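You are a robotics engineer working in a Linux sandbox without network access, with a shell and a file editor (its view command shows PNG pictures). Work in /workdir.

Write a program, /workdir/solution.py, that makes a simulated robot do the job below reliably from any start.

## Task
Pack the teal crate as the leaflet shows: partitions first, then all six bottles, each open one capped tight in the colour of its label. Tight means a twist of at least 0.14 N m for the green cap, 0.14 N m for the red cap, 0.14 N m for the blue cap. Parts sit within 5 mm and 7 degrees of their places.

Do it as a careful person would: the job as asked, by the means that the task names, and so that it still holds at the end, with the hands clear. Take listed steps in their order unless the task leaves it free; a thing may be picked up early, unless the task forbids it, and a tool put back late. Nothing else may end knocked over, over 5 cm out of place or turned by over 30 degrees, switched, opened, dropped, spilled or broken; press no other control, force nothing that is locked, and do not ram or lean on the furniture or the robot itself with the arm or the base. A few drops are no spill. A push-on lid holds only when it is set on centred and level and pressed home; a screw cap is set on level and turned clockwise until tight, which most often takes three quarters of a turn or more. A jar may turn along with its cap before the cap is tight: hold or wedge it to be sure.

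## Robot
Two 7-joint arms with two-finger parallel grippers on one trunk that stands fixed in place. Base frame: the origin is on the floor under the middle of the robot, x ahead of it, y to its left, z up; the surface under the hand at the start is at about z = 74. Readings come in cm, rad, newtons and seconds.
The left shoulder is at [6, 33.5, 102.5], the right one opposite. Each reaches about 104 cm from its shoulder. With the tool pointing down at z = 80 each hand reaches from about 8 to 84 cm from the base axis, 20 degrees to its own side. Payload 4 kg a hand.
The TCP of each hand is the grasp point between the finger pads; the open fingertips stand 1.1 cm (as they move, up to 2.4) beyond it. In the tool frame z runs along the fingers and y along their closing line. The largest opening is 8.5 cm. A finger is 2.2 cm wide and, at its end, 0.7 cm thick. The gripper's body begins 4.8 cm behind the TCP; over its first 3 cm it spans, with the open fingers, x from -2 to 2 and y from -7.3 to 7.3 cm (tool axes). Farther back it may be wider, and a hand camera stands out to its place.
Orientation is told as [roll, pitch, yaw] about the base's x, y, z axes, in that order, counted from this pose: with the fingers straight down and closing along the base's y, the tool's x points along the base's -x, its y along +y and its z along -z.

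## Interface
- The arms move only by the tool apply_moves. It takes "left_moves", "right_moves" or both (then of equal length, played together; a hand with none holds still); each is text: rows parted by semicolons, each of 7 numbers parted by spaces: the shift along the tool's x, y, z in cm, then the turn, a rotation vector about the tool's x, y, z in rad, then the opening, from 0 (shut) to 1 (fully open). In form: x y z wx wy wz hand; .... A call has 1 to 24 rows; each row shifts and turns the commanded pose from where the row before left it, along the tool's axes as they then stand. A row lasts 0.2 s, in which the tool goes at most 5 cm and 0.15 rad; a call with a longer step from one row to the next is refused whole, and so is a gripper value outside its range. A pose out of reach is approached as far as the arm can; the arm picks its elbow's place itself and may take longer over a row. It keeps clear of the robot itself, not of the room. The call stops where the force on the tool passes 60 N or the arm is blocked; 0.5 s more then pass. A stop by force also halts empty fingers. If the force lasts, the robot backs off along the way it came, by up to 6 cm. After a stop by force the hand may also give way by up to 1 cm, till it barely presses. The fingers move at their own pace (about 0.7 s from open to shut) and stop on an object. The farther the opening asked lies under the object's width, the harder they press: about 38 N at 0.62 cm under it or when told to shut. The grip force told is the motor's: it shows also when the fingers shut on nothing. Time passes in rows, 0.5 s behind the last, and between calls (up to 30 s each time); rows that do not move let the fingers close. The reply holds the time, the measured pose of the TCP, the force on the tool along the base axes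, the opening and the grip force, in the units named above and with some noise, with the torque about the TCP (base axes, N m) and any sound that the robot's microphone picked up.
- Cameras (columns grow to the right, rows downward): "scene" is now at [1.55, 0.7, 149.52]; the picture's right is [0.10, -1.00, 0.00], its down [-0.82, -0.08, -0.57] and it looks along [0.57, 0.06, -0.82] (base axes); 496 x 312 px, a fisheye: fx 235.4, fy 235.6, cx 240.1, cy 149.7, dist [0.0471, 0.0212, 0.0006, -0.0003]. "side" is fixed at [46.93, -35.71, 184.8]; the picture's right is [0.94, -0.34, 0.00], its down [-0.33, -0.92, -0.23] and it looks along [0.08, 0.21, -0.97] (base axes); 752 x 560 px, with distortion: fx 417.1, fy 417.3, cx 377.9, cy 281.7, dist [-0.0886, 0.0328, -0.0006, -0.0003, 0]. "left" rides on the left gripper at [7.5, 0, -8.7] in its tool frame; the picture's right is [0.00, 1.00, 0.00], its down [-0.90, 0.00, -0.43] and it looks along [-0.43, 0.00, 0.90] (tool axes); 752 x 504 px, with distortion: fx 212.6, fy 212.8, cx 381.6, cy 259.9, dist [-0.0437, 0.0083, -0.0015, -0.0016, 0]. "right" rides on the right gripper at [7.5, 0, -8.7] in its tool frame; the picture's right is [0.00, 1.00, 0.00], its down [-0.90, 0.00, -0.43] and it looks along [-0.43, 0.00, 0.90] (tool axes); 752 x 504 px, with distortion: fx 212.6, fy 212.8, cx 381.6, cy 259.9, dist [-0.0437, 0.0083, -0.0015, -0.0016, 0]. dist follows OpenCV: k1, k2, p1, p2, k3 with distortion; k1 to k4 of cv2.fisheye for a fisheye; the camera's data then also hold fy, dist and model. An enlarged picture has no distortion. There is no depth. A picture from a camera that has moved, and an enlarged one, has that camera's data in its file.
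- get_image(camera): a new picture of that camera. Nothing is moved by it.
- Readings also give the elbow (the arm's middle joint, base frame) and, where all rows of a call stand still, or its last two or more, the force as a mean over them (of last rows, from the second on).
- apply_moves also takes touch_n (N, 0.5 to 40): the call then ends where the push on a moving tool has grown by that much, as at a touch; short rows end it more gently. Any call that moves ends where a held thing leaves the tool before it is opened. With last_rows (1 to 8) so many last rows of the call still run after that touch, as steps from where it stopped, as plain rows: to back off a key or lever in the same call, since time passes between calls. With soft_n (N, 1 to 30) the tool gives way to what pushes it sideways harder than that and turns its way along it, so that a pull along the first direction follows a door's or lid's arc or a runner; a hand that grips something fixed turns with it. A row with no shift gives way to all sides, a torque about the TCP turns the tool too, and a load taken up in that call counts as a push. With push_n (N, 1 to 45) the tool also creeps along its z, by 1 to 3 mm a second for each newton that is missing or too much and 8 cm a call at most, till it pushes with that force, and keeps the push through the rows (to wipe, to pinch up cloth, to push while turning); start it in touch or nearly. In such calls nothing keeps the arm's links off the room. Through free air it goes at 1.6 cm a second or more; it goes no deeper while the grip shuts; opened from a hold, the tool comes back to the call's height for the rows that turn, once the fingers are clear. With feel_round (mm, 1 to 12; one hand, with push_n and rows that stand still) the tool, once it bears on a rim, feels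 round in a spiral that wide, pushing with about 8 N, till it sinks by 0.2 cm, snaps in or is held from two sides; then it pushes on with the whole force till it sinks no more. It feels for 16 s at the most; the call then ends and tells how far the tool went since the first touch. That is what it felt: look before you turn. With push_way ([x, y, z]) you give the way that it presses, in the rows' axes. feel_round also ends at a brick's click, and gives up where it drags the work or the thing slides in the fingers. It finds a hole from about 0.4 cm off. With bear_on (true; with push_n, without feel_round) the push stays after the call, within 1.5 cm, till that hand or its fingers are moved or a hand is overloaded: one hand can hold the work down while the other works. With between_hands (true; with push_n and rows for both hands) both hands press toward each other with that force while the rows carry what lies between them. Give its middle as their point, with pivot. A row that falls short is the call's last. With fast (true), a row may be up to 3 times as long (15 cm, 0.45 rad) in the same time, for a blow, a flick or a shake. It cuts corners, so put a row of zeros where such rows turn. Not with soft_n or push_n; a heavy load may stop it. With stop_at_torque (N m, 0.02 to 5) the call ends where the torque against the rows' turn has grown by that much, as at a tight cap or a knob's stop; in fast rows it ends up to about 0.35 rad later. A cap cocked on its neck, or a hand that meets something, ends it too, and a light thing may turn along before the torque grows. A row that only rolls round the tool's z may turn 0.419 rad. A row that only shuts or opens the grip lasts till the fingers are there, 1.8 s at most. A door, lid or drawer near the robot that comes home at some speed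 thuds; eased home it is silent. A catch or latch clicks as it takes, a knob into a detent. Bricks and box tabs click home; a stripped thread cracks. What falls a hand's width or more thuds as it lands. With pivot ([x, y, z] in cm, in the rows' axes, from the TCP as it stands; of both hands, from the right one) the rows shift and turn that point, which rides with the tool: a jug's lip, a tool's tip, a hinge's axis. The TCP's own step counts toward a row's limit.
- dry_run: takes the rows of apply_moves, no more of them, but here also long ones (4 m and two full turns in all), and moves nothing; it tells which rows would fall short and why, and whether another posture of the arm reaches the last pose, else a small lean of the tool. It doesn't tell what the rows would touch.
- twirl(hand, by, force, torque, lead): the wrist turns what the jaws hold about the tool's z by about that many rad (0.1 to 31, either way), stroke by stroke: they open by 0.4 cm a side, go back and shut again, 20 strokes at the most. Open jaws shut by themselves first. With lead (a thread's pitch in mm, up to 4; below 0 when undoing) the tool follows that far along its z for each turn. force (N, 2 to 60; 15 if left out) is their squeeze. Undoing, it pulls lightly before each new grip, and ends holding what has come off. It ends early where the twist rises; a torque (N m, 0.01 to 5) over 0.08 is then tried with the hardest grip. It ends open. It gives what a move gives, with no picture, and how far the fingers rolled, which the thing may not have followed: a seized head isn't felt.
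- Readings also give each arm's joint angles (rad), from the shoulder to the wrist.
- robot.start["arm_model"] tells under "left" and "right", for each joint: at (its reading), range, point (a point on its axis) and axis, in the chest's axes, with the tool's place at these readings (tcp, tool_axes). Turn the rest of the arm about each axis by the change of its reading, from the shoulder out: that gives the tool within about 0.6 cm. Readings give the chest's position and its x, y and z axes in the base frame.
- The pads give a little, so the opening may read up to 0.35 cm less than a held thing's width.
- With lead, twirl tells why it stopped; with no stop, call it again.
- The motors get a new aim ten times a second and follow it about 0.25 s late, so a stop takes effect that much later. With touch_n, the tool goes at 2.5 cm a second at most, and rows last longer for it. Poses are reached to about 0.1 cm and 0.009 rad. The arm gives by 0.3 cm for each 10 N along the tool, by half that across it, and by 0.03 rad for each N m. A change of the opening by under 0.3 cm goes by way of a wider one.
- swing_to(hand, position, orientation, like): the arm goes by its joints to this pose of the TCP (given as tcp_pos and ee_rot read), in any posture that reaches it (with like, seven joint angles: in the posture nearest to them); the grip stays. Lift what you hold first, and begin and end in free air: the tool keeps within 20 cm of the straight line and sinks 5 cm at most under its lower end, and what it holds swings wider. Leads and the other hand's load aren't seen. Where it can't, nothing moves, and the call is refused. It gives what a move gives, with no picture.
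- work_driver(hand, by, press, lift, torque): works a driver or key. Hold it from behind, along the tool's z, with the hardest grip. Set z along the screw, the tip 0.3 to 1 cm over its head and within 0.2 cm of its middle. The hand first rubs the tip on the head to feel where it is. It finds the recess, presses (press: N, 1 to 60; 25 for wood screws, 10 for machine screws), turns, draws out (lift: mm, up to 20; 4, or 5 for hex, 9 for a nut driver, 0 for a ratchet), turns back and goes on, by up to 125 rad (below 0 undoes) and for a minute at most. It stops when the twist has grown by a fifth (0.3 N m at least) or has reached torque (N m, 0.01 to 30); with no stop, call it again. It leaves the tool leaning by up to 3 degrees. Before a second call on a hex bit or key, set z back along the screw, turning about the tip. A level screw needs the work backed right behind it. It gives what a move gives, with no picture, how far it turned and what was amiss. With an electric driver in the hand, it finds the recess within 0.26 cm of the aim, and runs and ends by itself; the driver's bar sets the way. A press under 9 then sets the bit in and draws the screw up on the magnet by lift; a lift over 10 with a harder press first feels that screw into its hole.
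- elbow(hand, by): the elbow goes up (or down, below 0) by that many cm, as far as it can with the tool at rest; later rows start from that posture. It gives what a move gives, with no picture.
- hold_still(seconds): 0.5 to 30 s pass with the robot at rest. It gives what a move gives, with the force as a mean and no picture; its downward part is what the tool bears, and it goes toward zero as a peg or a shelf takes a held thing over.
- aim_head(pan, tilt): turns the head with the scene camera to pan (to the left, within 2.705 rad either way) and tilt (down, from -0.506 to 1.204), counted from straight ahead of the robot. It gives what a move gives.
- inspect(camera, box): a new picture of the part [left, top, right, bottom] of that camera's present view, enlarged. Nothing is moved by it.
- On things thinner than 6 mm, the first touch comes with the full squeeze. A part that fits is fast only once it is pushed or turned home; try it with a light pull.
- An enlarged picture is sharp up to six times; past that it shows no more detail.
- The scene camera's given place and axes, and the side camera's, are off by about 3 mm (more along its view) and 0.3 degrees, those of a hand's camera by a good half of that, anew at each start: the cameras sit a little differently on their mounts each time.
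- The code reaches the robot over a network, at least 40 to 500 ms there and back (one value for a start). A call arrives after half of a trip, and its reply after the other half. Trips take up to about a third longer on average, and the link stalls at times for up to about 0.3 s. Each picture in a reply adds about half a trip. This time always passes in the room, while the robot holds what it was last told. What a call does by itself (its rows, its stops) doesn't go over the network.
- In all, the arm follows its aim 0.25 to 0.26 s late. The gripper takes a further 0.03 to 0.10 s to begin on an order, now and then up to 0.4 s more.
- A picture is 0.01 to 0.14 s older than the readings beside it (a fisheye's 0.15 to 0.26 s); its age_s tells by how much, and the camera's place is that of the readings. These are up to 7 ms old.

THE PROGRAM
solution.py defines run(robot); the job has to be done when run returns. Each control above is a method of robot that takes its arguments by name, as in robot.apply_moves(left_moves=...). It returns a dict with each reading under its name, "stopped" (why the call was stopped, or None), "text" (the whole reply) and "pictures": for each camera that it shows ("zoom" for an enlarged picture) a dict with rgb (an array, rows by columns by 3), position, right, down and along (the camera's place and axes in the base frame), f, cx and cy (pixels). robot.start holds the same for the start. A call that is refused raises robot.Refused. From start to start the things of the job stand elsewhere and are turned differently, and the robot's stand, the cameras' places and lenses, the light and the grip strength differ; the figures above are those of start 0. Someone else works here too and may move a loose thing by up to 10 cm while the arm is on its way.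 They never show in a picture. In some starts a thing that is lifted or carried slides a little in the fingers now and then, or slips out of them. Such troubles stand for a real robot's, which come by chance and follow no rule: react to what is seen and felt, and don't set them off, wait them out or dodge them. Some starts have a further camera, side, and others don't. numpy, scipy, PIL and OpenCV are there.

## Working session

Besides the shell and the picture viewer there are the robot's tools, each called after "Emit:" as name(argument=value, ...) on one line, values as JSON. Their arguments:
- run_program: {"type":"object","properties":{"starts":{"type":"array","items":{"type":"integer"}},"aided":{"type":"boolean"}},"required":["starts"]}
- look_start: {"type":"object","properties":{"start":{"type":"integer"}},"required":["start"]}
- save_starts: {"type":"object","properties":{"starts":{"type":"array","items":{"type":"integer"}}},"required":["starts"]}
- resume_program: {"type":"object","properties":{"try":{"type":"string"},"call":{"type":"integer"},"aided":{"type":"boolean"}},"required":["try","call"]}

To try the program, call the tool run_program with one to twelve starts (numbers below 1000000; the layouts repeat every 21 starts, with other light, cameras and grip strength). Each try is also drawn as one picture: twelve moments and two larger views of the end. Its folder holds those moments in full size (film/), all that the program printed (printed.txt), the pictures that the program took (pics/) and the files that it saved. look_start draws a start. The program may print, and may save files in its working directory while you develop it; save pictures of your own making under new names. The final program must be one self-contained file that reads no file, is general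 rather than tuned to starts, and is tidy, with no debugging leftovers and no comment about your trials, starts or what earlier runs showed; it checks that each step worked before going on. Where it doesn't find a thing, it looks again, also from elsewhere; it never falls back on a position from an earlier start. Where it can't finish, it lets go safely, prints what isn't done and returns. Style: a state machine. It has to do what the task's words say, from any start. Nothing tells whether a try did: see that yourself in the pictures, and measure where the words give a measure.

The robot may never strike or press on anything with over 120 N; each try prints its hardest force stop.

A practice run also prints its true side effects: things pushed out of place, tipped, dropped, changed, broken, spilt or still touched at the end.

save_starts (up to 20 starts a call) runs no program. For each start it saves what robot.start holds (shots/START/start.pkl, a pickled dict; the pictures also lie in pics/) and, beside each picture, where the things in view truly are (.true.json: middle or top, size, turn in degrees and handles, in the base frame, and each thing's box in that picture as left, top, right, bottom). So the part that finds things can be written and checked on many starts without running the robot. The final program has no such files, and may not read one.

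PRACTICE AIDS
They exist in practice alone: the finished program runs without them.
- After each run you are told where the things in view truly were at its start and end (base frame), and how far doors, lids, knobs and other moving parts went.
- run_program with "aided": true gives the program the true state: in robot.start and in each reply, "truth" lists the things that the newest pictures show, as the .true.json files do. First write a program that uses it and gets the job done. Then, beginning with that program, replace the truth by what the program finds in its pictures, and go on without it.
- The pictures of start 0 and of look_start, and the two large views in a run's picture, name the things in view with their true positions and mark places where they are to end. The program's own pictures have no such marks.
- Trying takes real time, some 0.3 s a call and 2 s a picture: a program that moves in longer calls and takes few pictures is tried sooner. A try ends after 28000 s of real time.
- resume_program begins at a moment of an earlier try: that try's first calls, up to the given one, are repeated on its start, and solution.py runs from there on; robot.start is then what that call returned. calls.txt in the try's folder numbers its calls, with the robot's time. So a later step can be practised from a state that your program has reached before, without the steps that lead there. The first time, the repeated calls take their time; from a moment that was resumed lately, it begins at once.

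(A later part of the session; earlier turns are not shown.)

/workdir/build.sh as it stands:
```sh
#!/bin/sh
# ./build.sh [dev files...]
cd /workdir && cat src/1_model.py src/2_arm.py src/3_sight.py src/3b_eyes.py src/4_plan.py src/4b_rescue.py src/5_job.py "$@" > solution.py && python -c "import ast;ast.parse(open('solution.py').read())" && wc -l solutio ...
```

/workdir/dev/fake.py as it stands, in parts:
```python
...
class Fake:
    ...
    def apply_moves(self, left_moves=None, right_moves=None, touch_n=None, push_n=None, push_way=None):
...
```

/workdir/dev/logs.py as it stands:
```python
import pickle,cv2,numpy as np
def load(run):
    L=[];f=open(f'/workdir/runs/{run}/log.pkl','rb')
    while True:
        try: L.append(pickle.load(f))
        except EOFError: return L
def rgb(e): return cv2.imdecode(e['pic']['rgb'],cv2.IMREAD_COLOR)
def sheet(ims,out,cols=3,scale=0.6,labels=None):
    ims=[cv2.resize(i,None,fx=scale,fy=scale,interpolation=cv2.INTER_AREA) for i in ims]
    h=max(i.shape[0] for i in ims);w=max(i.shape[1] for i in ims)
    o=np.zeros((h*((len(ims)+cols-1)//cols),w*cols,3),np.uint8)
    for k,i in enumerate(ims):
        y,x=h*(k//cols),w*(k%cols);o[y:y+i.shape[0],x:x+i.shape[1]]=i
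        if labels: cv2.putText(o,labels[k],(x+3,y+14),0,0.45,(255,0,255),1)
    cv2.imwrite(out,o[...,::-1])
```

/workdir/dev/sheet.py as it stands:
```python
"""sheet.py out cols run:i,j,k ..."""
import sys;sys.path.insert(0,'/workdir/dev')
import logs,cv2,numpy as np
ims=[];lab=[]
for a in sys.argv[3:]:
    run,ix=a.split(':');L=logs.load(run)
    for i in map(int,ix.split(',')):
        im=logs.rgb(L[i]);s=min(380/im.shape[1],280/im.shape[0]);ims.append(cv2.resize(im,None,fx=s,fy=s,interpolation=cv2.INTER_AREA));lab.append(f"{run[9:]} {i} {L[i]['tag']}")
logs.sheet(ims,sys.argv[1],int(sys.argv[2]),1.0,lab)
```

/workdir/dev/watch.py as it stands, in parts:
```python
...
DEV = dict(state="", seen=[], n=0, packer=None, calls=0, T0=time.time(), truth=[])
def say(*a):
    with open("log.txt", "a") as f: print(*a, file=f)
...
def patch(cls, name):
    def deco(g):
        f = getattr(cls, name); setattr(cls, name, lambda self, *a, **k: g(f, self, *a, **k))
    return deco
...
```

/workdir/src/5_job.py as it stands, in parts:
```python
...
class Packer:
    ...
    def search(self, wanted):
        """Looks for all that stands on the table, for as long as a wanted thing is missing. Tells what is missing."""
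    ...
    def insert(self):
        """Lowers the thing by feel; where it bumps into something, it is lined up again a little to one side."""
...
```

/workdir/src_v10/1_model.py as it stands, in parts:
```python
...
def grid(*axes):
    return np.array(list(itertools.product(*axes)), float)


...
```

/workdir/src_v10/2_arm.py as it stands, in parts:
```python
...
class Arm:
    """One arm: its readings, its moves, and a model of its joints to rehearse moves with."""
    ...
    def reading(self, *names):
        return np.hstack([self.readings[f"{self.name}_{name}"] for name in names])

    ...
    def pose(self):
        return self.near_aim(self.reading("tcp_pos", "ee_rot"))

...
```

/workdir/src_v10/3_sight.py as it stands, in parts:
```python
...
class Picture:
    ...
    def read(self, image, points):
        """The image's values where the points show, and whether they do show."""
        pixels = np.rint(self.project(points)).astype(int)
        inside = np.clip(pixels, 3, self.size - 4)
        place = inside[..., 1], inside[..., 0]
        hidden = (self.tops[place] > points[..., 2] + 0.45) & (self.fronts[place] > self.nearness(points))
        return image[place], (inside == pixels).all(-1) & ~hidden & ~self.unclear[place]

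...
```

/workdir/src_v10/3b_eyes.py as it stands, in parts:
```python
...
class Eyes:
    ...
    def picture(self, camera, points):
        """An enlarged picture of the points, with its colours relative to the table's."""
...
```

```bash
cd /workdir; awk '/\[blue cap\]/{f=1} f' runs/033_start280/log.txt | grep -v "^     \.\.\|twist" | cut -c1-190 | head -150
```

```text
 1273.0 c714 approach [blue cap] real 1891
   see#269 blue cap: ok 0.83=0.95*0.87 n102 [ 72.84 -43.67  74.     0.  ] t0 err [-0.06  0.03  0.  ]
 1283.3 c718 grasp [blue cap] real 1903
   see#270 blue cap: ok 0.63=0.95*0.66 n108 [ 72.96 -43.67  74.     0.  ] t0 err [0.06 0.03 0.  ]
   move done off [-0.05 -0.04 -0.05 -0.    0.    0.  ] F [ 0.   0.4 -0.2] T [ 0.01 -0.01 -0.03] w 5.4
 1294.6 c725 lift [blue cap] real 1912
   inhand#271 vs plan [ 0.07 -0.06 -0.12] 0.3 w 3.17 plan: err [ 0.02 -0.01 -0.02] seen: err [0.01 0.09 0.1 ]
 1297.8 c728 carry [blue cap] real 1917
   inhand#272 vs plan [ 0.07 -0.06 -0.12] 0.2 w 3.17 plan: err [ 0.04  0.01 -0.01] seen: err [0.03 0.1  0.1 ]
   stop: 732 stopped in row 8 (right hand): the held thing left the tool; the commanded pose is now the measured one
   move stopped off [ 4.72 -6.06  0.03  0.    0.   -0.03] F [ 0.4  0.6 -0.1] T [-0.06  0.02  0.  ] w 0.01
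   TROUBLE the right hand did not get through: stopped in row 8 (right hand): the held thing left the tool; the commanded pose is now the measured one
 1301.7 c732 recover [blue cap] real 1925
   see#278 leaflet: ok 0.55=0.87*0.63 n293 [86.66 -5.19 74.   -1.66] t0 
   see#278 crate: ok 0.35=0.50*0.71 n143 [54.92  3.2  74.   -2.92] t0 err [0.02 0.1  0.  ] yaw -0.2
   see#278 blue cap: ok 0.48=0.80*0.60 n156 [ 72.79 -43.39  74.     0.  ] t0 err [-0.11 -0.09  0.  ]
   see#278 partition holder: ok 0.61=0.91*0.67 n132 [76.59 29.66 74.   -1.51] t0 err [-0.11  0.16  0.  ] yaw 0.3 (old)
 1319.5 c741 choose_part [blue cap] real 1950
 1319.5 c741 find_fallen [blue cap] real 1950
   see#282 blue cap: ok 0.74=0.86*0.86 n156 [ 73.19 -43.49  75.01   1.75] t177 err [ 0.3  -0.16 -0.58]
   see#285 blue cap: ok 0.58=0.97*0.60 n245 [ 72.89 -43.29  75.5   -1.38] t178 err [-0.02 -0.01 -0.1 ]
 1345.8 c751 choose_part [blue cap] real 1983
 1345.8 c751 approach [blue cap] real 1983
   see#288 blue cap: ok 0.83=0.95*0.88 n102 [ 72.88 -43.32  74.     0.  ] t0 err [-0.02 -0.02  0.  ]
 1352.3 c755 grasp [blue cap] real 1992
   see#289 blue cap: ok 0.67=0.95*0.71 n108 [ 73.   -43.33  74.     0.  ] t0 err [ 0.1  -0.03  0.  ]
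   move done off [ 0.03 -0.04  0.08  0.   -0.    0.  ] F [ 0.1  1.  -0.3] T [0.01 0.01 0.01] w 5.41
 1366.0 c764 lift [blue cap] real 2001
   inhand#290 vs plan [ 0.13 -0.07 -0.05] 0.2 w 3.06 plan: err [ 0.03 -0.07  0.04] seen: err [-0.01  0.07  0.09]
 1369.2 c767 carry [blue cap] real 2007
   inhand#291 vs plan [ 0.13 -0.06 -0.04] 0.1 w 3.06 plan: err [ 0.03 -0.06  0.02] seen: err [-0.02  0.07  0.06]
   stop: 771 stopped in row 10 (right hand): the held thing left the tool; the commanded pose is now the measured one
   move stopped off [-0.17  0.08  0.08  0.   -0.   -0.  ] F [0.3 0.  0.5] T [ 0.   -0.03  0.01] w 0.0
   TROUBLE the right hand did not get through: stopped in row 10 (right hand): the held thing left the tool; the commanded pose is now the measured one
 1374.0 c771 recover [blue cap] real 2020
   see#297 leaflet: ok 0.55=0.86*0.64 n292 [86.63 -5.2  74.   -1.66] t0 
   see#297 crate: ok 0.34=0.50*0.69 n140 [54.94  3.13 74.   -2.93] t0 err [0.04 0.03 0.  ] yaw -0.8
   see#297 blue cap: ok 0.50=0.80*0.63 n146 [ 66.56 -34.99  74.     0.  ] t0 err [-0.04 -0.09  0.  ]
   see#297 partition holder: ok 0.61=0.91*0.67 n132 [76.6  29.65 74.   -1.51] t0 err [-0.1   0.15  0.  ] yaw 0.2 (old)
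 1391.4 c780 choose_part [blue cap] real 2047
 1391.4 c780 find_fallen [blue cap] real 2047
   see#301 blue cap: ok 0.78=0.89*0.88 n140 [ 66.9  -35.03  75.04   2.73] t178 err [ 0.29 -0.11 -0.56]
   see#304 blue cap: ok 0.55=0.97*0.57 n219 [ 66.57 -34.89  75.51  -2.31] t175 err [ 0.04 -0.01 -0.09]
 1419.2 c790 choose_part [blue cap] real 2080
 1419.2 c790 approach [blue cap] real 2080
   RESCUE [ 66.64 -34.91  74.94] tilt 5 cost 0.5 pick right w3.15 lean 5 at [0.   0.   3.06] land right at [0.   0.   3.06] None
 1426.9 c793 grasp [blue cap] real 2090
   see#307 blue cap: ok 0.83=0.95*0.87 n78 [ 66.61 -34.88  74.15  -2.31] t3 err [-0.03  0.03  0.15]
 1430.1 c795 approach [blue cap] real 2093
   see#310 blue cap: ok 0.79=0.95*0.83 n102 [ 66.64 -34.95  74.     0.  ] t0 err [ 0.04 -0.05  0.  ]
 1434.8 c800 grasp [blue cap] real 2104
   see#311 blue cap: ok 0.69=0.95*0.72 n110 [ 66.72 -34.9   74.     0.  ] t0 err [ 0.12 -0.    0.  ]
   move done off [-0.08  0.13  0.04 -0.    0.   -0.  ] F [-0.7  0.8 -0.4] T [-0.02  0.   -0.02] w 5.37
 1451.3 c812 lift [blue cap] real 2117
   inhand#312 vs plan [ 0.11 -0.07 -0.13] 0.4 w 3.15 plan: err [ 0.08  0.01 -0.04] seen: err [0.01 0.13 0.08]
 1454.5 c815 carry [blue cap] real 2122
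   inhand#313 vs plan [ 0.11 -0.07 -0.12] 0.2 w 3.15 plan: err [ 0.12 -0.08 -0.01] seen: err [0.05 0.03 0.11]
 1459.1 c819 carry [blue cap] real 2132
   inhand#316 vs plan [ 0.11 -0.07 -0.12] 0.2 w 3.15 plan: err [ 0.12 -0.05 -0.01] seen: err [0.05 0.07 0.11]
 1462.8 c823 carry [blue cap] real 2141
   inhand#319 vs plan [ 0.11 -0.07 -0.11] 0.3 w 3.15 plan: err [ 0.12 -0.08 -0.08] seen: err [0.05 0.03 0.03]
 1468.8 c827 line_up [blue cap] real 2152
   inhand#322 vs plan [ 0.11 -0.07 -0.12] -0.1 w 3.15 plan: err [ 0.11 -0.05 -0.08] seen: err [0.05 0.06 0.03]
   see#323 crate: ok 0.43=0.52*0.83 n121 [54.94  3.16 74.   -2.93] t0 err [0.04 0.06 0.  ] yaw -0.6
   mouth#324 moved [0.03 0.   0.  ] err [0.1 0.1 0. ]
 1474.1 c832 insert [blue cap] real 2164
   move done off [ 0.04 -0.19 -0.1  -0.    0.   -0.  ] F [ 0.4 -0.4 -0.5] T [0.01 0.   0.04] w 3.15
   stop: 842 stopped in row 15 (right hand): the force on the tool changed by as much as was asked; the commanded pose now lies on the row's line, as far along as 
   move stopped off [ 0.01  0.02  0.63  0.    0.   -0.  ] F [0.1 0.  0.7] T [-0.07  0.02  0.02] w 3.15
 1487.1 c842 screw [blue cap] real 2177
   move done off [ 0.13  0.12 -0.22 -0.   -0.01  0.  ] F [1.7 0.  8.1] T [-0.13 -0.09  0.01] w 3.15
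   move done off [-0.06 -0.07 -0.66  0.   -0.    0.  ] F [-0.9  0.4  8.7] T [-0.04  0.05  0.05] w 3.17
   move done off [0.02 0.23 0.07 0.01 0.   0.  ] F [-0.1  1.4  7. ] T [-0.11  0.08  0.07] w 3.11
 1541.4 c858 release [blue cap] real 2244
   TRUE MOVE cooking oil bottle [[49.1, 4.6, 81.5]] -> [51.3, 5.0, 86.2] tilt 28 yaw -115.0
   TRUE MOVE red cap [[54.6, 6.0, 88.0]] -> [55.5, 6.5, 88.2] tilt 7 yaw 67.0
   see#325 crate: ok 0.49=0.56*0.88 n151 [54.94  3.14 74.   -2.93] t0 err [-0.06 -0.06  0.  ] yaw 0.2
   see#326 blue cap: NO 0.04=0.42*0.10 n106 [49.71  5.61 87.2   0.  ] t0 err [-4.59  0.01 -4.  ] TILT 28
   see#327 blue cap: NO 0.04=0.40*0.10 n156 [49.68  5.6  87.2   0.  ] t0 err [-4.62 -0.   -4.  ] TILT 28
   TROUBLE it does not show in its place
 1546.3 c864 recover [blue cap] real 2256
   see#331 leaflet: ok 0.55=0.86*0.64 n292 [86.64 -5.2  74.   -1.66] t0 
   see#331 crate: ok 0.34=0.50*0.69 n137 [54.94  3.18 74.   -2.93] t0 err [-0.06 -0.02  0.  ] yaw 0.2
   see#331 partition holder: ok 0.62=0.91*0.67 n132 [76.59 29.66 74.   -1.51] t0 err [-0.11  0.16  0.  ] yaw 0.3 (old)
 1557.3 c871 look_in_crate [blue cap] real 2277
   see#332 crate: ok 0.29=0.41*0.70 n136 [54.91  3.16 74.   -2.93] t0 err [-0.09 -0.04  0.  ] yaw 0.4
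   see#333 blue cap: NO 0.10=0.54*0.18 n102 [49.74  4.07 87.2   0.  ] t0 err [-4.56 -1.53 -4.  ] TILT 28
   see#334 blue cap: NO 0.08=0.51*0.16 n160 [49.75  4.07 87.2   0.  ] t0 err [-4.55 -1.53 -4.  ] TILT 28
 1576.9 c876 choose_part [blue cap] real 2291
 1576.9 c876 find_fallen [blue cap] real 2291
   see#338 blue cap: ok 0.74=0.88*0.84 n191 [54.77  5.65 92.44  1.44] t153 err [ 0.12  0.   -0.27] TILT 28
   see#341 blue cap: ok 0.72=0.97*0.75 n210 [53.92  5.55 91.33 -1.24] t27 err [-0.02  0.03  0.04] TILT 28
 1609.9 c887 choose_part [blue cap] real 2324
 1609.9 c887 approach [blue cap] real 2324
   RESCUE [54.28  5.63 92.04] tilt 27 cost 1.4 pick left w3.15 lean 16 at [-0.36 -0.46  2.98] land left at [-0.36 -0.46  2.98] None
 1621.5 c890 grasp [blue cap] real 2336
   see#344 blue cap: ok 0.51=0.65*0.78 n31 [53.92  5.58 91.37 -1.24] t27 err [-0.03  0.05  0.08] TILT 28
   move done off [-0.07 -0.02  0.08  0.    0.   -0.01] F [0.8 0.7 0.1] T [0.02 0.02 0.02] w 4.5
   take left w 3.15 for 3.15 F [0.3 0.  0. ]
 1633.8 c899 lift_fallen [blue cap] real 2345
 1637.8 c901 land [blue cap] real 2350
   stop: 905 stopped in row 19 (left hand): the force on the tool changed by as much as was asked; the commanded pose now lies on the row's line, as far along as t
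   move stopped off [-0.08 -0.05  9.84  0.    0.01 -0.  ] F [-0.5  0.6  0.6] T [ 0.03 -0.05  0.01] w 3.15
 1653.7 c908 find_fallen [blue cap] real 2363
   TRUE MOVE soy sauce bottle [[54.8, 6.1, 81.7]] -> [54.0, 5.8, 81.5] tilt 0 yaw -80.0
   TRUE MOVE cooking oil bottle [[51.3, 5.0, 86.2]] -> [52.9, 19.9, 81.0] tilt 0 yaw -48.0
   TRUE MOVE red cap [[55.5, 6.5, 88.2]] -> [54.0, 5.8, 88.0] tilt 0 yaw 66.0
   see#348 blue cap: ok 0.71=0.90*0.79 n154 [52.92 19.91 88.06 -2.46] t178 err [ 0.05  0.01 -0.24]
   see#351 blue cap: ok 0.66=0.97*0.69 n202 [52.85 19.95 88.24 -0.51] t179 err [-0.04  0.06 -0.06]
 1676.9 c919 choose_part [blue cap] real 2392
 1676.9 c919 approach [blue cap] real 2392
   RESCUE [52.86 19.96 87.44] tilt 1 cost 0.5 pick left w3.15 lean 1 at [0.   0.   2.66] land left at [0.   0.   2.66] None
 1693.5 c922 grasp [blue cap] real 2405
   see#354 blue cap: ok 0.81=0.95*0.85 n74 [52.87 19.95 86.9  -0.51] t0 err [-0.04  0.05  0.2 ]
   move done off [-0.   -0.11 -0.02 -0.   -0.   -0.  ] F [-0.5  0.  -0.9] T [ 0.    0.01 -0.02] w 4.62
   take left w 3.11 for 3.15 F [-0.4 -0.3 -0.6]
 1703.8 c929 lift_fallen [blue cap] real 2413
 1708.2 c931 land [blue cap] real 2418
   stop: 935 stopped in row 19 (left hand): the force on the tool changed by as much as was asked; the commanded pose now lies on the row's line, as far along as t
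   move stopped off [-0.05  0.02  9.92 -0.    0.    0.  ] F [-0.8  0.4 -0.1] T [0.02 0.01 0.02] w 3.11
 1722.3 c938 find_fallen [blue cap] real 2431
   see#358 blue cap: ok 0.72=0.92*0.78 n153 [52.87 20.06 88.06 -0.86] t178 err [ 0.1  -0.05 -0.24]
   see#361 blue cap: ok 0.76=0.97*0.78 n199 [52.8  20.09 86.82 -3.08] t1 err [-0.01 -0.    0.12]
 1744.8 c949 choose_part [blue cap] real 2462
 1744.8 c949 approach [blue cap] real 2462
   RESCUE [52.79 20.1  87.62] tilt 1 cost 0.4 pick left w3.15 lean 1 at [0.   0.   2.66] land left at [0.   0.   2.66] None
 1752.0 c952 grasp [blue cap] real 2472
   see#364 blue cap: ok 0.85=0.95*0.89 n107 [52.81 20.08 86.88 -3.08] t1 err [ 0.01 -0.04  0.18]
   move done off [ 0.02 -0.06 -0.15  0.    0.   -0.  ] F [ 0.9 -0.4  0. ] T [ 0.01 -0.01  0.  ] w 4.51
   take left w 3.15 for 3.15 F [-1.3  0.3 -0.6]
 1764.2 c961 lift_fallen [blue cap] real 2482
 1768.5 c963 land [blue cap] real 2486
   stop: 967 stopped in row 19 (left hand): the force on the tool changed by as much as was asked; the commanded pose now lies on the row's line, as far along as t
   move stopped off [-0.09  0.12  9.91  0.   -0.   -0.  ] F [0.  0.5 0.1] T [0.02 0.01 0.02] w 3.15
 1789.1 c970 find_fallen [blue cap] real 2505
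   see#368 blue cap: ok 0.71=0.92*0.77 n155 [53.05 20.38 88.04 -0.26] t177 err [ 0.08 -0.03 -0.25]
   see#371 blue cap: ok 0.66=0.97*0.68 n203 [52.95 20.42 88.28 -0.44] t179 err [-0.04  0.01 -0.02]
 1811.8 c981 choose_part [blue cap] real 2537
 1811.8 c981 approach [blue cap] real 2537
   RESCUE [52.96 20.41 87.48] tilt 1 cost 0.6 pick left w3.15 lean 1 at [0.   0.   3.06] land left at [0.   0.   3.06] None
 1828.6 c984 grasp [blue cap] real 2551
   see#374 blue cap: ok 0.79=0.95*0.83 n66 [52.94 20.4  86.88 -0.44] t1 err [-0.06  0.02  0.18]
   move done off [ 0.01 -0.06 -0.05  0.   -0.    0.  ] F [0. 0. 0.] T [-0.02  0.   -0.04] w 4.54
   take left w 3.12 for 3.15 F [ 0.8 -0.3  0.1]
 1839.0 c991 lift_fallen [blue cap] real 2560
 1843.3 c993 land [blue cap] real 2564
   stop: 997 stopped in row 18 (left hand): the force on the tool changed by as much as was asked; the commanded pose now lies on the row's line, as far along as t
   move stopped off [-0.07 -0.05  9.88 -0.    0.   -0.  ] F [ 0.3  0.  -0.1] T [-0.02  0.    0.  ] w 3.12
 1858.6 c1000 find_fallen [blue cap] real 2577
   see#378 blue cap: ok 0.73=0.91*0.80 n150 [52.69 20.07 88.08  1.88] t178 err [ 0.12 -0.03 -0.22]
```

```bash
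cd /workdir; for s in 274 275 276 278 279 281 282; do echo == $s; grep ASIDE runs/033_start$s/log.txt | cut -c1-100 | sed -n '1p;$p'; awk '/inspect_work/{f=1} f' runs/033_start$s/log.txt | grep -c "TROUBLE\|stop:"; done
```

```text
== 274
   ASIDE mm [1.8, 1.7, 1.9, 3.0, 3.6, 3.2] next soy sauce bottle
   ASIDE mm [1.1, 0.6, 0.3, 0.7, 0.4, 2.3] next None
2
== 275
   ASIDE mm [0.5, 3.6, 1.1, 2.3, 0.5, 3.1] next fish sauce bottle
   ASIDE mm [0.9, 1.5, 0.7, 0.8, 1.8, 1.5] next None
0
== 276
   ASIDE mm [1.8, 1.5, 0.5, 2.4, 3.4, 3.4] next None
   ASIDE mm [1.2, 2.1, 0.9, 1.1, 1.0, 1.8] next None
0
== 278
   ASIDE mm [1.5, 0.7, 1.4, 3.7, 1.3, 3.7] next vinegar bottle
   ASIDE mm [0.3, 0.8, 0.3, 0.2, 2.1, 0.3] next None
1
== 279
   ASIDE mm [0.9, 1.4, 1.0, 1.6, 4.5, 2.1] next soy sauce bottle
   ASIDE mm [2.4, 0.9, 1.5, 0.3, 0.7, 0.7] next None
0
== 281
   ASIDE mm [3.0, 1.9, 1.1, 3.3, 4.8, 3.1] next soy sauce bottle
   ASIDE mm [1.9, 0.7, 0.1, 0.7, 1.1, 3.0] next None
2
== 282
   ASIDE mm [2.2, 1.6, 3.3, 2.2, 2.8, 3.2] next None
   ASIDE mm [1.7, 0.5, 1.0, 1.6, 1.5, 1.0] next None
2
```

```bash
cd /workdir; sed -n 840,868p runs/033_start280/calls.txt; awk '/1474.1 c832 insert/{f=1} f' runs/033_start280/log.txt | grep "^     \.\." | head -4; python dev/sheet.py tmp/s.png 3 033_start280:323,324,325,326,332,341; python - <<'E'
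import sys;sys.path.insert(0,'dev');import logs,numpy as np
np.set_printoptions(precision=2,suppress=True,linewidth=200)
L=logs.load('033_start280')
for i in (324,325,326,332):
    e=L[i];print(i,e['time'],e['hands']['right'][:2])
    for t in e['truth']:
        if t['name'] in('blue cap','cooking oil bottle','soy sauce bottle','red cap','refill crate'): print('   ',t['name'],t['centre'],t['tilt'],t['yaw'])
E
```

```text
840 1482.4 s hold_still
841 1483.3 s apply_moves
842 1487.1 s apply_moves
843 1493.2 s apply_moves
844 1496.9 s apply_moves
845 1498.4 s apply_moves
846 1503.9 s apply_moves
847 1509.4 s apply_moves
848 1510.2 s apply_moves
849 1511.5 s apply_moves
850 1517.0 s apply_moves
851 1522.5 s apply_moves
852 1523.4 s apply_moves
853 1524.9 s apply_moves
854 1530.3 s apply_moves
855 1535.8 s apply_moves
856 1536.7 s apply_moves
857 1537.8 s apply_moves
858 1541.4 s apply_moves
859 1542.9 s apply_moves
860 1545.0 s apply_moves
861 1546.3 s apply_moves
862 1546.5 s inspect
863 1546.9 s inspect
864 1547.3 s inspect
865 1548.5 s apply_moves
866 1549.4 s apply_moves
867 1557.3 s swing_to
868 1557.5 s inspect
     .. right [49.21  4.72 90.29  0.    0.    5.76] cpu 0.0
     .. right [49.23  5.1  89.36  0.01  0.02  5.13] cpu 0.6
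     .. right [49.22  5.11 98.    0.01  0.01  5.13] cpu 0.6
     .. right [ 40.  -44.  110.    0.   -0.4   1. ] cpu 7.0
324 1471.5 (array([55.58,  0.77, 94.13, -0.  ,  0.  ,  5.76]), np.float64(3.15))
    refill crate [54.9, 3.1, 77.4] 0 -167.0
    soy sauce bottle [54.6, 6.0, 81.5] 0 -80.0
    cooking oil bottle [49.1, 4.6, 81.5] 0 119.0
    red cap [54.6, 6.0, 88.0] 0 67.0
    blue cap [55.5, 0.8, 92.3] 0 167.0
325 1546.3 (array([49.25,  4.96, 97.44,  0.01,  0.01,  5.13]), np.float64(8.53))
    refill crate [55.0, 3.2, 77.4] 0 -168.0
    soy sauce bottle [54.8, 6.1, 81.7] 7 -80.0
    cooking oil bottle [51.3, 5.0, 86.2] 28 -115.0
    red cap [55.5, 6.5, 88.2] 7 67.0
    blue cap [54.3, 5.6, 92.0] 28 124.0
326 1546.3 (array([49.25,  4.96, 97.44,  0.01,  0.01,  5.13]), np.float64(8.53))
    refill crate [55.0, 3.2, 77.4] 0 -168.0
    soy sauce bottle [54.8, 6.1, 81.7] 7 -80.0
    cooking oil bottle [51.3, 5.0, 86.2] 28 -115.0
    red cap [55.5, 6.5, 88.2] 7 67.0
    blue cap [54.3, 5.6, 92.0] 28 124.0
332 1576.9 (array([ 39.97, -44.02, 110.03,   0.  ,  -0.4 ,   1.  ]), np.float64(8.53))
    refill crate [55.0, 3.2, 77.4] 0 -168.0
    soy sauce bottle [54.8, 6.1, 81.7] 7 -80.0
    cooking oil bottle [51.3, 5.0, 86.2] 28 -115.0
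    red cap [55.5, 6.5, 88.2] 7 67.0
    blue cap [54.3, 5.6, 92.0] 28 124.0
```

View /workdir/tmp/s.png

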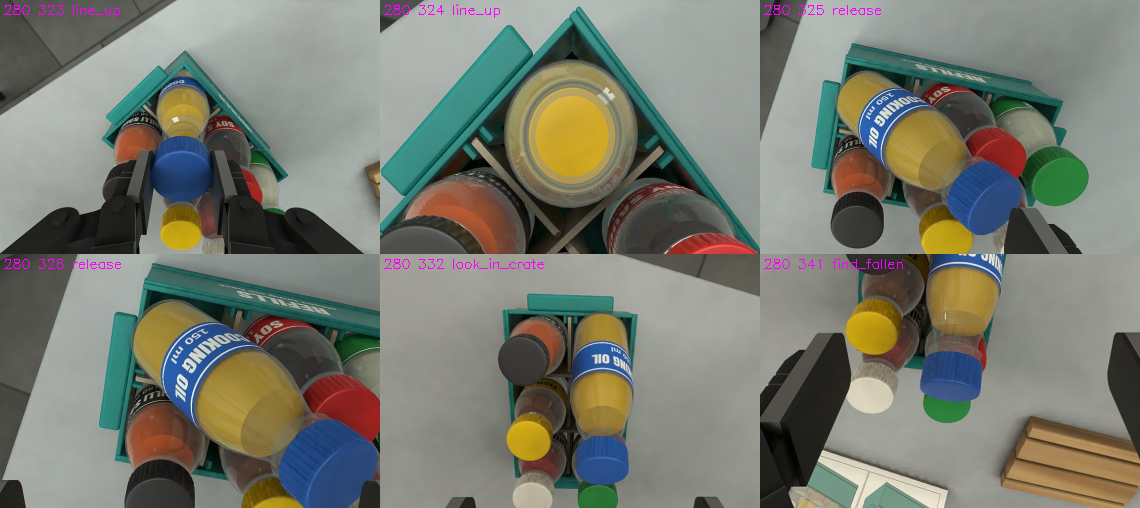

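```bash
cd /workdir; cat > solution.py <<'E'
import numpy as np
def run(robot):
    def show(tag, r):
        print(tag, r["time_s"], r["right_tcp_pos"], r["right_ee_rot"], "w", r["right_grip_width"], "g", r["right_gripper_force"], "F", r["right_ft_force"], "T", r["right_torque"], r["stopped"])
    def look():
        r = robot.inspect(camera="right", box=[290, 230, 470, 400]); show("look", r)
        print("    ", [(t["name"], t["centre"], t["tilt"]) for t in r.get("truth", []) if t["name"] in ("blue cap", "cooking oil bottle", "red cap")])
    show("start", robot.start)
    print(robot.start["text"][:900])
    o = (robot.start["right_grip_width"] + 0.75) / 8.5
    look()
    show("open", robot.apply_moves(right_moves=f"0 0 0 0 0 0 {o:.5f}"))
    look()
    for k in range(4):
        show("up", robot.apply_moves(right_moves=f"0 0 -0.75 0 0 0 {o:.5f}"))
        look()
E
```

```text
(no output)
```

Emit:
resume_program(try="033_start280", call=858, aided=true)

```text
start 280: the program crashed; ended at 1530 s after 1 calls; force stops 0; side effects: refill cooking oil on the floor; refill vinegar is still touched; picture: runs/034_start280/film.png
truly, at the start (base frame, cm): refill crate middle [55.3, 3.1, 77.4], turned -167.0 degrees; long partition middle [80.6, 29.7, 77.6], turned -87.0 degrees; short partition middle [72.9, 31.3, 77.6], turned -87.0 degrees; short partition middle [76.9, 27.5, 77.6], turned -87.0 degrees; ketchup bottle middle [60.0, 24.9, 81.2], turned -141.0 degrees; fish sauce bottle middle [64.9, -15.2, 81.2], turned -52.0 degrees; chilli sauce bottle middle [50.6, 34.8, 81.2], turned 65.0 degrees; vinegar bottle middle [64.3, -27.6, 81.0], turned 176.0 degrees; soy sauce bottle middle [78.2, -27.7, 81.0], turned 134.0 degrees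; cooking oil bottle middle [75.0, -17.7, 81.0], turned 78.0 degrees; green cap middle [54.0, -15.7, 74.8], turned 15.0 degrees; red cap middle [47.7, -28.3, 74.8], turned 92.0 degrees; blue cap middle [72.9, -43.7, 74.8], turned 169.0 degrees
truly, at the end (base frame, cm): refill crate middle [53.9, 8.1, 77.4], turned 8.0 degrees; long partition middle [54.0, 8.2, 77.5], turned 8.0 degrees; short partition middle [51.3, 7.8, 77.5], turned 98.0 degrees; short partition middle [56.6, 8.5, 77.5], turned 98.0 degrees; ketchup bottle middle [48.2, 10.0, 81.7], turned 36.0 degrees; fish sauce bottle middle [53.4, 10.9, 81.7], turned 92.0 degrees; chilli sauce bottle middle [58.7, 11.7, 81.7], turned -145.0 degrees; vinegar bottle middle [49.2, 5.0, 81.5], turned -135.0 degrees; soy sauce bottle middle [46.2, -20.2, 76.3], turned -3.0 degrees; cooking oil bottle middle [32.2, 3.0, 2.3], turned 166.0 degrees; green cap middle [52.9, -14.5, 74.8], turned 19.0 degrees; red cap middle [54.6, 4.6, 75.3], turned 70.0 degrees; blue cap middle [61.5, -19.1, 74.8], turned 160.0 degrees; partition holder middle [76.7, 29.5, 75.0], turned -87.0 degrees
start 1530.0 [49.14, 5.2, 90.55] [0.009, 0.016, -1.146] w 2.52 g 41.8 F [-1.9, 1.4, 9.3] T [0.08, 0.07, 0.08] None
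time_s: 1530.0
left_tcp_pos: [39.96, 44.01, 110.01]
left_ee_rot: [0.002, -0.398, -1.002]
left_ft_force: [0.5, -0.9, 0.5]
left_torque: [0.03, 0.01, 0.03]
left_grip_width: 8.54
left_gripper_force: 0.0
left_joint angles: [-0.164, 0.086, 0.548, 1.684, -0.442, 1.454, -1.361]
left_elbow: [9.78, 34.44, 144.36]
right_tcp_pos: [49.14, 5.2, 90.55]
right_ee_rot: [0.009, 0.016, -1.146]
right_ft_force: [-1.9, 1.4, 9.3]
right_torque: [0.08, 0.07, 0.08]
right_grip_width: 2.52
right_gripper_force: 41.8
right_joint angles: [0.503, 0.782, -0.426, 1.22, 0.305, 1.19, 1.068]
right_elbow: [32.23, -19.46, 132.4]
right joints allow a turn about the tool's z of: [4.887, -2.269]
chest position: [-0.03, 0.0, 102.47]
chest axes: [[1.0, 0.0, 0.0002], [0.0, 1.0, 0.0], [-0.0002, 0.0, 1.0]]
head pan, tilt: [0.0, 0.899]
Traceback (most recent call last):
  File "solution.py", line 11, in run
    look()
    ~~~~^^
  File "solution.py", line 6, in look
    r = robot.inspect(camera="right", box=[290, 230, 470, 400]); show("look", r)
                                                                 ~~~~^^^^^^^^^^^
  File "solution.py", line 4, in show
    print(tag, r["time_s"], r["right_tcp_pos"], r["right_ee_rot"], "w", r["right_grip_width"], "g", r["right_gripper_force"], "F", r["right_ft_force"], "T", r["right_torque"], r["stopped"])
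               ~^^^^^^^^^^
KeyError: 'time_s'
```

```bash
cd /workdir; ./build.sh; cat > dev/screws.py <<'E'
import sys,re,glob;sys.path.insert(0,'/workdir/dev');import logs,numpy as np
np.set_printoptions(precision=2,suppress=True,linewidth=200)
num=lambda s:[float(x) for x in re.findall(r'-?\d+\.?\d*',s)]
for run in sys.argv[1:]:
    run=run.rstrip('/').split('/')[-1]
    T=open(f'/workdir/runs/{run}/log.txt').read().splitlines();L=logs.load(run)
    for i,l in enumerate(T):
        if ' screw [' not in l: continue
        start=num(T[i-1].split('[')[1]);j=i+1;st=[]
        while not T[j].startswith('     ..'):
            if 'move ' in T[j]:
                p=T[j].split('[');o=num(p[1]);F=num(p[2]);st.append(f"dz{o[2]:5.2f} F{np.hypot(*F[:2]):3.1f}/{F[2]:4.1f} w{T[j].split('w ')[-1]}")
            j+=1
        arm=T[j].split()[1];end=num(T[j].split('[')[1])
        k=j
        while 'see#' not in T[k]: k+=1
        n=int(re.search(r'see#(\d+)',T[k])[1])
        while not T[k].startswith('     ..'): k+=1
        aim=np.array(num(T[k].split('[')[1])[:3]);got=L[n]['hands'][arm][0][:3]
        print(run[-3:],l.split('[')[1][:4],arm[0],f"lean{start[4]:5.2f} z{start[2]:.2f} end-start",np.subtract(end[:3],start[:3]),'up err',got-aim,'|',' | '.join(st))
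E
python dev/screws.py runs/033_*
```

```text
2338 solution.py
274 gree r lean-0.00 z89.97 end-start [ 0.05  0.06 -1.01] up err [0.   0.03 0.04] | dz-0.24 F0.4/ 8.1 w3.11 | dz-0.09 F0.7/ 7.8 w3.1 | dz 0.04 F2.2/ 8.0 w3.1
274 red  r lean-0.14 z90.45 end-start [-0.12  0.29 -1.02] up err [ 0.01 -0.02 -0.02] | dz-0.27 F1.0/ 7.4 w3.06 | dz-0.22 F3.0/ 7.4 w3.13 | dz-0.06 F1.7/ 8.9 w3.1
274 blue r lean-0.01 z90.35 end-start [ 0.14 -0.15 -0.9 ] up err [-0.09  0.24 -0.38] | dz-0.31 F1.3/ 7.7 w3.1 | dz-0.75 F1.1/ 8.1 w3.15 | dz-0.60 F2.5/ 8.7 w3.16
275 gree r lean 0.01 z90.37 end-start [ 0.11  0.17 -0.92] up err [0.01 0.   0.03] | dz-0.27 F0.6/ 8.7 w3.17 | dz-0.14 F1.5/ 8.0 w3.12 | dz 0.02 F1.9/ 7.1 w3.1
275 red  r lean-0.00 z90.36 end-start [ 0.15  0.01 -0.93] up err [-0.01  0.01  0.  ] | dz-0.09 F1.8/ 6.8 w3.18 | dz-0.05 F1.3/ 7.1 w3.11 | dz-0.06 F3.1/ 7.8 w3.11 | dz 0.05 F1.1/ 9.0 w3.14 | dz-0.09 F0.9/ 7.5 w3.18 | dz 0.00 F1.0/ 8.0 w3.13 | dz-0.01 F1.8/ 8.9 w3.15
275 blue r lean 0.28 z90.57 end-start [-0.84  0.56 -1.04] up err [ 0.03 -0.03  0.05] | dz-0.09 F1.9/ 7.3 w3.13 | dz-0.13 F1.4/ 7.3 w3.13 | dz-0.16 F2.1/ 6.7 w3.1 | dz-0.06 F1.4/ 6.6 w3.15 | dz-0.03 F3.2/ 8.8 w3.17 | dz-0.02 F3.5/ 8.0 w3.11
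276 gree r lean 0.42 z90.58 end-start [-0.81  0.67 -0.99] up err [-0.02 -0.03  0.03] | dz-0.12 F1.0/ 8.5 w3.13 | dz-0.17 F1.0/ 6.7 w3.15 | dz-0.11 F2.2/ 8.1 w3.12 | dz-0.13 F1.7/ 6.4 w3.16 | dz-0.10 F0.2/ 6.9 w3.17
276 red  r lean 0.00 z90.39 end-start [ 0.27  0.15 -0.92] up err [0.02 0.02 0.  ] | dz-0.26 F1.8/ 7.5 w3.14 | dz-0.22 F0.0/ 8.6 w3.13 | dz-0.02 F1.1/ 8.2 w3.16
276 blue r lean-0.14 z90.42 end-start [-0.12  0.03 -0.97] up err [-0.01  0.07 -0.56] | dz-0.25 F0.6/ 6.4 w3.11 | dz-0.68 F1.3/ 7.6 w3.13 | dz-0.06 F1.5/ 7.3 w3.14
278 gree l lean 0.00 z90.27 end-start [ 0.11  0.08 -0.88] up err [ 0.02  0.03 -0.49] | dz-0.29 F0.5/ 7.8 w3.09 | dz-0.67 F2.2/ 7.3 w3.11 | dz-0.58 F0.3/ 7.3 w3.17
278 red  r lean 0.00 z90.32 end-start [ 0.21  0.13 -0.96] up err [0. 0. 0.] | dz-0.20 F1.3/ 8.4 w3.11 | dz-0.23 F1.4/ 8.2 w3.12 | dz-0.02 F1.2/ 8.4 w3.17
278 blue r lean 0.00 z90.33 end-start [ 0.02 -0.03 -0.92] up err [ 0.05 -0.18 -0.44] | dz-0.25 F1.4/ 9.8 w3.11 | dz-0.19 F2.5/ 7.7 w3.12 | dz-0.04 F1.8/ 7.8 w3.18
279 gree r lean 0.00 z90.35 end-start [ 0.24  0.14 -0.94] up err [ 0.    0.01 -0.01] | dz-0.23 F0.7/ 7.4 w3.16 | dz-0.76 F1.8/ 9.6 w3.18 | dz-0.01 F0.9/ 7.2 w3.14
279 red  r lean 0.00 z90.39 end-start [ 0.08 -0.13 -0.81] up err [-0.1  -0.08 -0.58] | dz-0.29 F0.4/ 7.7 w3.1 | dz-0.67 F1.6/ 9.3 w3.12 | dz-0.51 F0.7/ 7.7 w3.12
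279 blue r lean 0.00 z90.27 end-start [-0.07  0.08 -0.79] up err [-0.06  0.16 -0.46] | dz-0.24 F0.2/ 7.2 w3.12 | dz-0.16 F2.1/ 9.8 w3.17 | dz-0.49 F1.0/ 6.2 w3.13
280 gree l lean 0.00 z90.31 end-start [ 0.07 -0.06 -0.94] up err [ 0.05  0.02 -0.07] | dz-0.12 F1.7/ 8.8 w3.11 | dz-0.74 F2.7/ 8.0 w3.19 | dz-0.04 F1.6/ 8.8 w3.14
280 red  r lean 0.00 z90.32 end-start [-0.01  0.06 -0.86] up err [-0.07 -0.11 -0.54] | dz-0.19 F0.8/ 8.9 w3.09 | dz-0.77 F1.4/ 8.2 w3.13 | dz-0.56 F2.5/ 8.8 w3.16
280 blue r lean 0.00 z90.29 end-start [ 0.02  0.38 -0.93] up err [ 0.03 -0.15 -0.56] | dz-0.22 F1.7/ 8.1 w3.15 | dz-0.66 F1.0/ 8.7 w3.17 | dz 0.07 F1.4/ 7.0 w3.11
281 gree r lean 0.28 z90.52 end-start [-0.39  0.58 -1.09] up err [0.05 0.01 0.07] | dz-0.08 F0.7/ 7.3 w3.16 | dz-0.17 F0.7/ 7.7 w3.15 | dz-0.13 F0.8/ 6.0 w3.11 | dz-0.64 F3.0/ 6.5 w3.13 | dz-0.08 F0.7/ 8.0 w3.17 | dz-0.07 F3.0/ 9.3 w3.16
281 red  r lean 0.14 z90.44 end-start [-0.62  0.7  -0.96] up err [ 0.01 -0.02  0.11] | dz-0.11 F0.8/ 6.8 w3.09 | dz-0.14 F1.1/ 7.6 w3.18 | dz-0.12 F2.1/ 5.8 w3.13 | dz-0.14 F2.6/ 7.1 w3.14 | dz 0.06 F1.5/ 8.5 w3.13
281 blue r lean 0.00 z90.37 end-start [ 0.21  0.26 -1.03] up err [0.01 0.   0.02] | dz-0.26 F0.4/ 7.6 w3.12 | dz-0.27 F1.2/ 8.9 w3.15 | dz 0.00 F1.1/ 9.0 w3.18
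282 gree l lean-0.00 z89.91 end-start [ 0.33 -0.29 -1.04] up err [-0.08  0.   -0.05] | dz-0.25 F0.7/ 7.0 w3.09 | dz-0.12 F0.6/ 7.6 w3.11 | dz 0.04 F1.0/ 7.2 w3.12
282 red  r lean 0.00 z90.36 end-start [ 0.16 -0.08 -0.73] up err [-0.01  0.01  0.01] | dz-0.10 F0.8/ 6.9 w3.11 | dz-0.80 F1.7/ 5.7 w3.15 | dz-0.43 F4.0/ 9.7 w3.16
282 blue r lean-0.00 z90.28 end-start [ 0.01  0.   -0.8 ] up err [-0.08 -0.02 -0.39] | dz-0.25 F1.6/ 7.3 w3.13 | dz-0.65 F0.4/ 7.9 w3.14 | dz-0.50 F0.9/ 9.6 w3.12
```

```bash
cd /workdir; cat > dev/x_screw.py <<'E'

# ---- dev only: just one open bottle and its cap, with every call of the capping logged
_call = Arm.call
def _log_call(self, control, **a):
    r = _call(self, control, **a)
    if DEV["state"] in ("screw", "release") and DEV["packer"].thing.kind == "cap" and control != "inspect":
        say(f"      {control[:5]} {r['time_s']} aim {self.aim[:3]} pose {self.pose[:3]} yaw {self.pose[5]:.2f} w {self.width} g {self.reading('gripper_force')} F {self.reading('ft_force')}", "push" if "push_n" in a else "")
        if not DEV.get("told") and "push_n" in a: DEV["told"] = 1; say(r["text"][-500:])
        if "push_n" not in a and control == "apply_moves" and a[f"{self.name}_moves"].count(";") == 0 and DEV["state"] == "release":
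            _call(self, "hold_still", seconds=1.0)
            say(f"      still pose {self.pose[:3]} w {self.width} F {self.reading('ft_force')}")
            DEV["packer"].eyes.picture(self.name, DEV["packer"].thing.position + grid((-3, 3), (-3, 3), (-2, 2)))
    return r
Arm.call = _log_call
@patch(Packer, "choose_part")
def _(f, self):
    for self.thing in (self.parts[6], self.parts[9]):
        if not self.thing.packed: return self.approach
_run = run
def run(robot):
    _run(robot); raise RuntimeError("dev build")
E
./build.sh dev/watch.py dev/x_screw.py
```

```text
2462 solution.py
```

Emit:
run_program(starts=[295,299], aided=true)

```text
start 295: the program crashed; ended at 323 s after 130 calls; force stops 0; side effects: none; picture: runs/035_start295/film.png
truly, at the start (base frame, cm): refill crate middle [55.7, 3.5, 77.4], turned -172.0 degrees; long partition middle [69.0, 28.9, 77.6], turned -78.0 degrees; short partition middle [61.2, 29.3, 77.6], turned -78.0 degrees; short partition middle [65.7, 26.2, 77.6], turned -78.0 degrees; ketchup bottle middle [47.7, 44.5, 81.2], turned -157.0 degrees; fish sauce bottle middle [47.9, 30.7, 81.2], turned 75.0 degrees; chilli sauce bottle middle [60.3, 48.7, 81.2], turned 154.0 degrees; vinegar bottle middle [56.8, -8.7, 81.0], turned -159.0 degrees; soy sauce bottle middle [54.6, -25.4, 81.0], turned 105.0 degrees; cooking oil bottle middle [49.3, -15.2, 81.0], turned 79.0 degrees; green cap middle [66.7, -8.0, 74.8], turned -23.0 degrees; red cap middle [74.4, -12.3, 74.8], turned -42.0 degrees; blue cap middle [73.0, -29.2, 74.8], turned 132.0 degrees; partition holder middle [65.3, 28.1, 75.0], turned -78.0 degrees
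truly, at the end (base frame, cm): refill crate middle [55.7, 3.5, 77.4], turned -172.0 degrees; long partition middle [69.0, 28.9, 77.6], turned -78.0 degrees; short partition middle [61.2, 29.3, 77.6], turned -78.0 degrees; short partition middle [65.7, 26.2, 77.6], turned -78.0 degrees; ketchup bottle middle [47.7, 44.5, 81.2], turned -157.0 degrees; fish sauce bottle middle [47.9, 30.7, 81.2], turned 75.0 degrees; chilli sauce bottle middle [60.3, 48.7, 81.2], turned 154.0 degrees; vinegar bottle middle [60.6, 6.6, 81.5], turned -37.0 degrees; soy sauce bottle middle [54.6, -25.4, 81.0], turned 105.0 degrees; cooking oil bottle middle [49.3, -15.2, 81.0], turned 79.0 degrees; green cap middle [60.6, 6.6, 88.0], turned -12.0 degrees; red cap middle [74.4, -12.3, 74.8], turned -42.0 degrees; blue cap middle [73.0, -29.2, 74.8], turned 132.0 degrees
Not done: the long partition is not in its place; the first short partition is not in its place; the second short partition is not in its place; the ketchup bottle is not in its place; the fish sauce bottle is not in its place; the chilli sauce bottle is not in its place; the soy sauce bottle is not in its place; the cooking oil bottle is not in its place; the red cap is not in its place; the blue cap is not in its place; the green cap is not tight; the red cap is not tight; the blue cap is not tight
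Traceback (most recent call last):
  File "solution.py", line 2462, in run
    _run(robot); raise RuntimeError("dev build")
                 ^^^^^^^^^^^^^^^^^^^^^^^^^^^^^^^
RuntimeError: dev build

start 299: the program crashed; ended at 285 s after 135 calls; force stops 0; side effects: none; picture: runs/035_start299/film.png
truly, at the start (base frame, cm): refill crate middle [60.6, 1.9, 77.4], turned 33.0 degrees; long partition middle [67.5, 25.1, 77.6], turned -67.0 degrees; short partition middle [59.7, 24.0, 77.6], turned -67.0 degrees; short partition middle [64.8, 21.8, 77.6], turned -67.0 degrees; ketchup bottle middle [50.1, 32.6, 81.2], turned -50.0 degrees; fish sauce bottle middle [42.9, 8.7, 81.2], turned 73.0 degrees; chilli sauce bottle middle [46.8, 45.2, 81.2], turned -27.0 degrees; vinegar bottle middle [56.4, -18.3, 81.0], turned -176.0 degrees; soy sauce bottle middle [64.0, -32.9, 81.0], turned 68.0 degrees; cooking oil bottle middle [73.4, -14.5, 81.0], turned -71.0 degrees; green cap middle [44.5, -12.4, 74.8], turned -147.0 degrees; red cap middle [68.7, -23.5, 74.8], turned -57.0 degrees; blue cap middle [45.5, 1.0, 74.8], turned 23.0 degrees; partition holder middle [64.0, 23.6, 75.0], turned -67.0 degrees
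truly, at the end (base frame, cm): refill crate middle [60.6, 1.9, 77.4], turned 33.0 degrees; long partition middle [67.5, 25.1, 77.6], turned -67.0 degrees; short partition middle [59.7, 24.0, 77.6], turned -67.0 degrees; short partition middle [64.8, 21.8, 77.6], turned -67.0 degrees; ketchup bottle middle [50.1, 32.6, 81.2], turned -50.0 degrees; fish sauce bottle middle [42.9, 8.7, 81.2], turned 73.0 degrees; chilli sauce bottle middle [46.8, 45.2, 81.2], turned -27.0 degrees; vinegar bottle middle [63.7, 6.9, 81.5], turned -55.0 degrees; soy sauce bottle middle [64.0, -32.9, 81.0], turned 68.0 degrees; cooking oil bottle middle [73.4, -14.5, 81.0], turned -71.0 degrees; green cap middle [63.7, 6.9, 88.0], turned 177.0 degrees; red cap middle [68.7, -23.5, 74.8], turned -57.0 degrees; blue cap middle [45.5, 1.0, 74.8], turned 23.0 degrees
Not done: the long partition is not in its place; the first short partition is not in its place; the second short partition is not in its place; the ketchup bottle is not in its place; the fish sauce bottle is not in its place; the chilli sauce bottle is not in its place; the soy sauce bottle is not in its place; the cooking oil bottle is not in its place; the red cap is not in its place; the blue cap is not in its place; the green cap is not tight; the red cap is not tight; the blue cap is not tight
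Traceback (most recent call last):
  File "solution.py", line 2462, in run
    _run(robot); raise RuntimeError("dev build")
                 ^^^^^^^^^^^^^^^^^^^^^^^^^^^^^^^
RuntimeError: dev build
```

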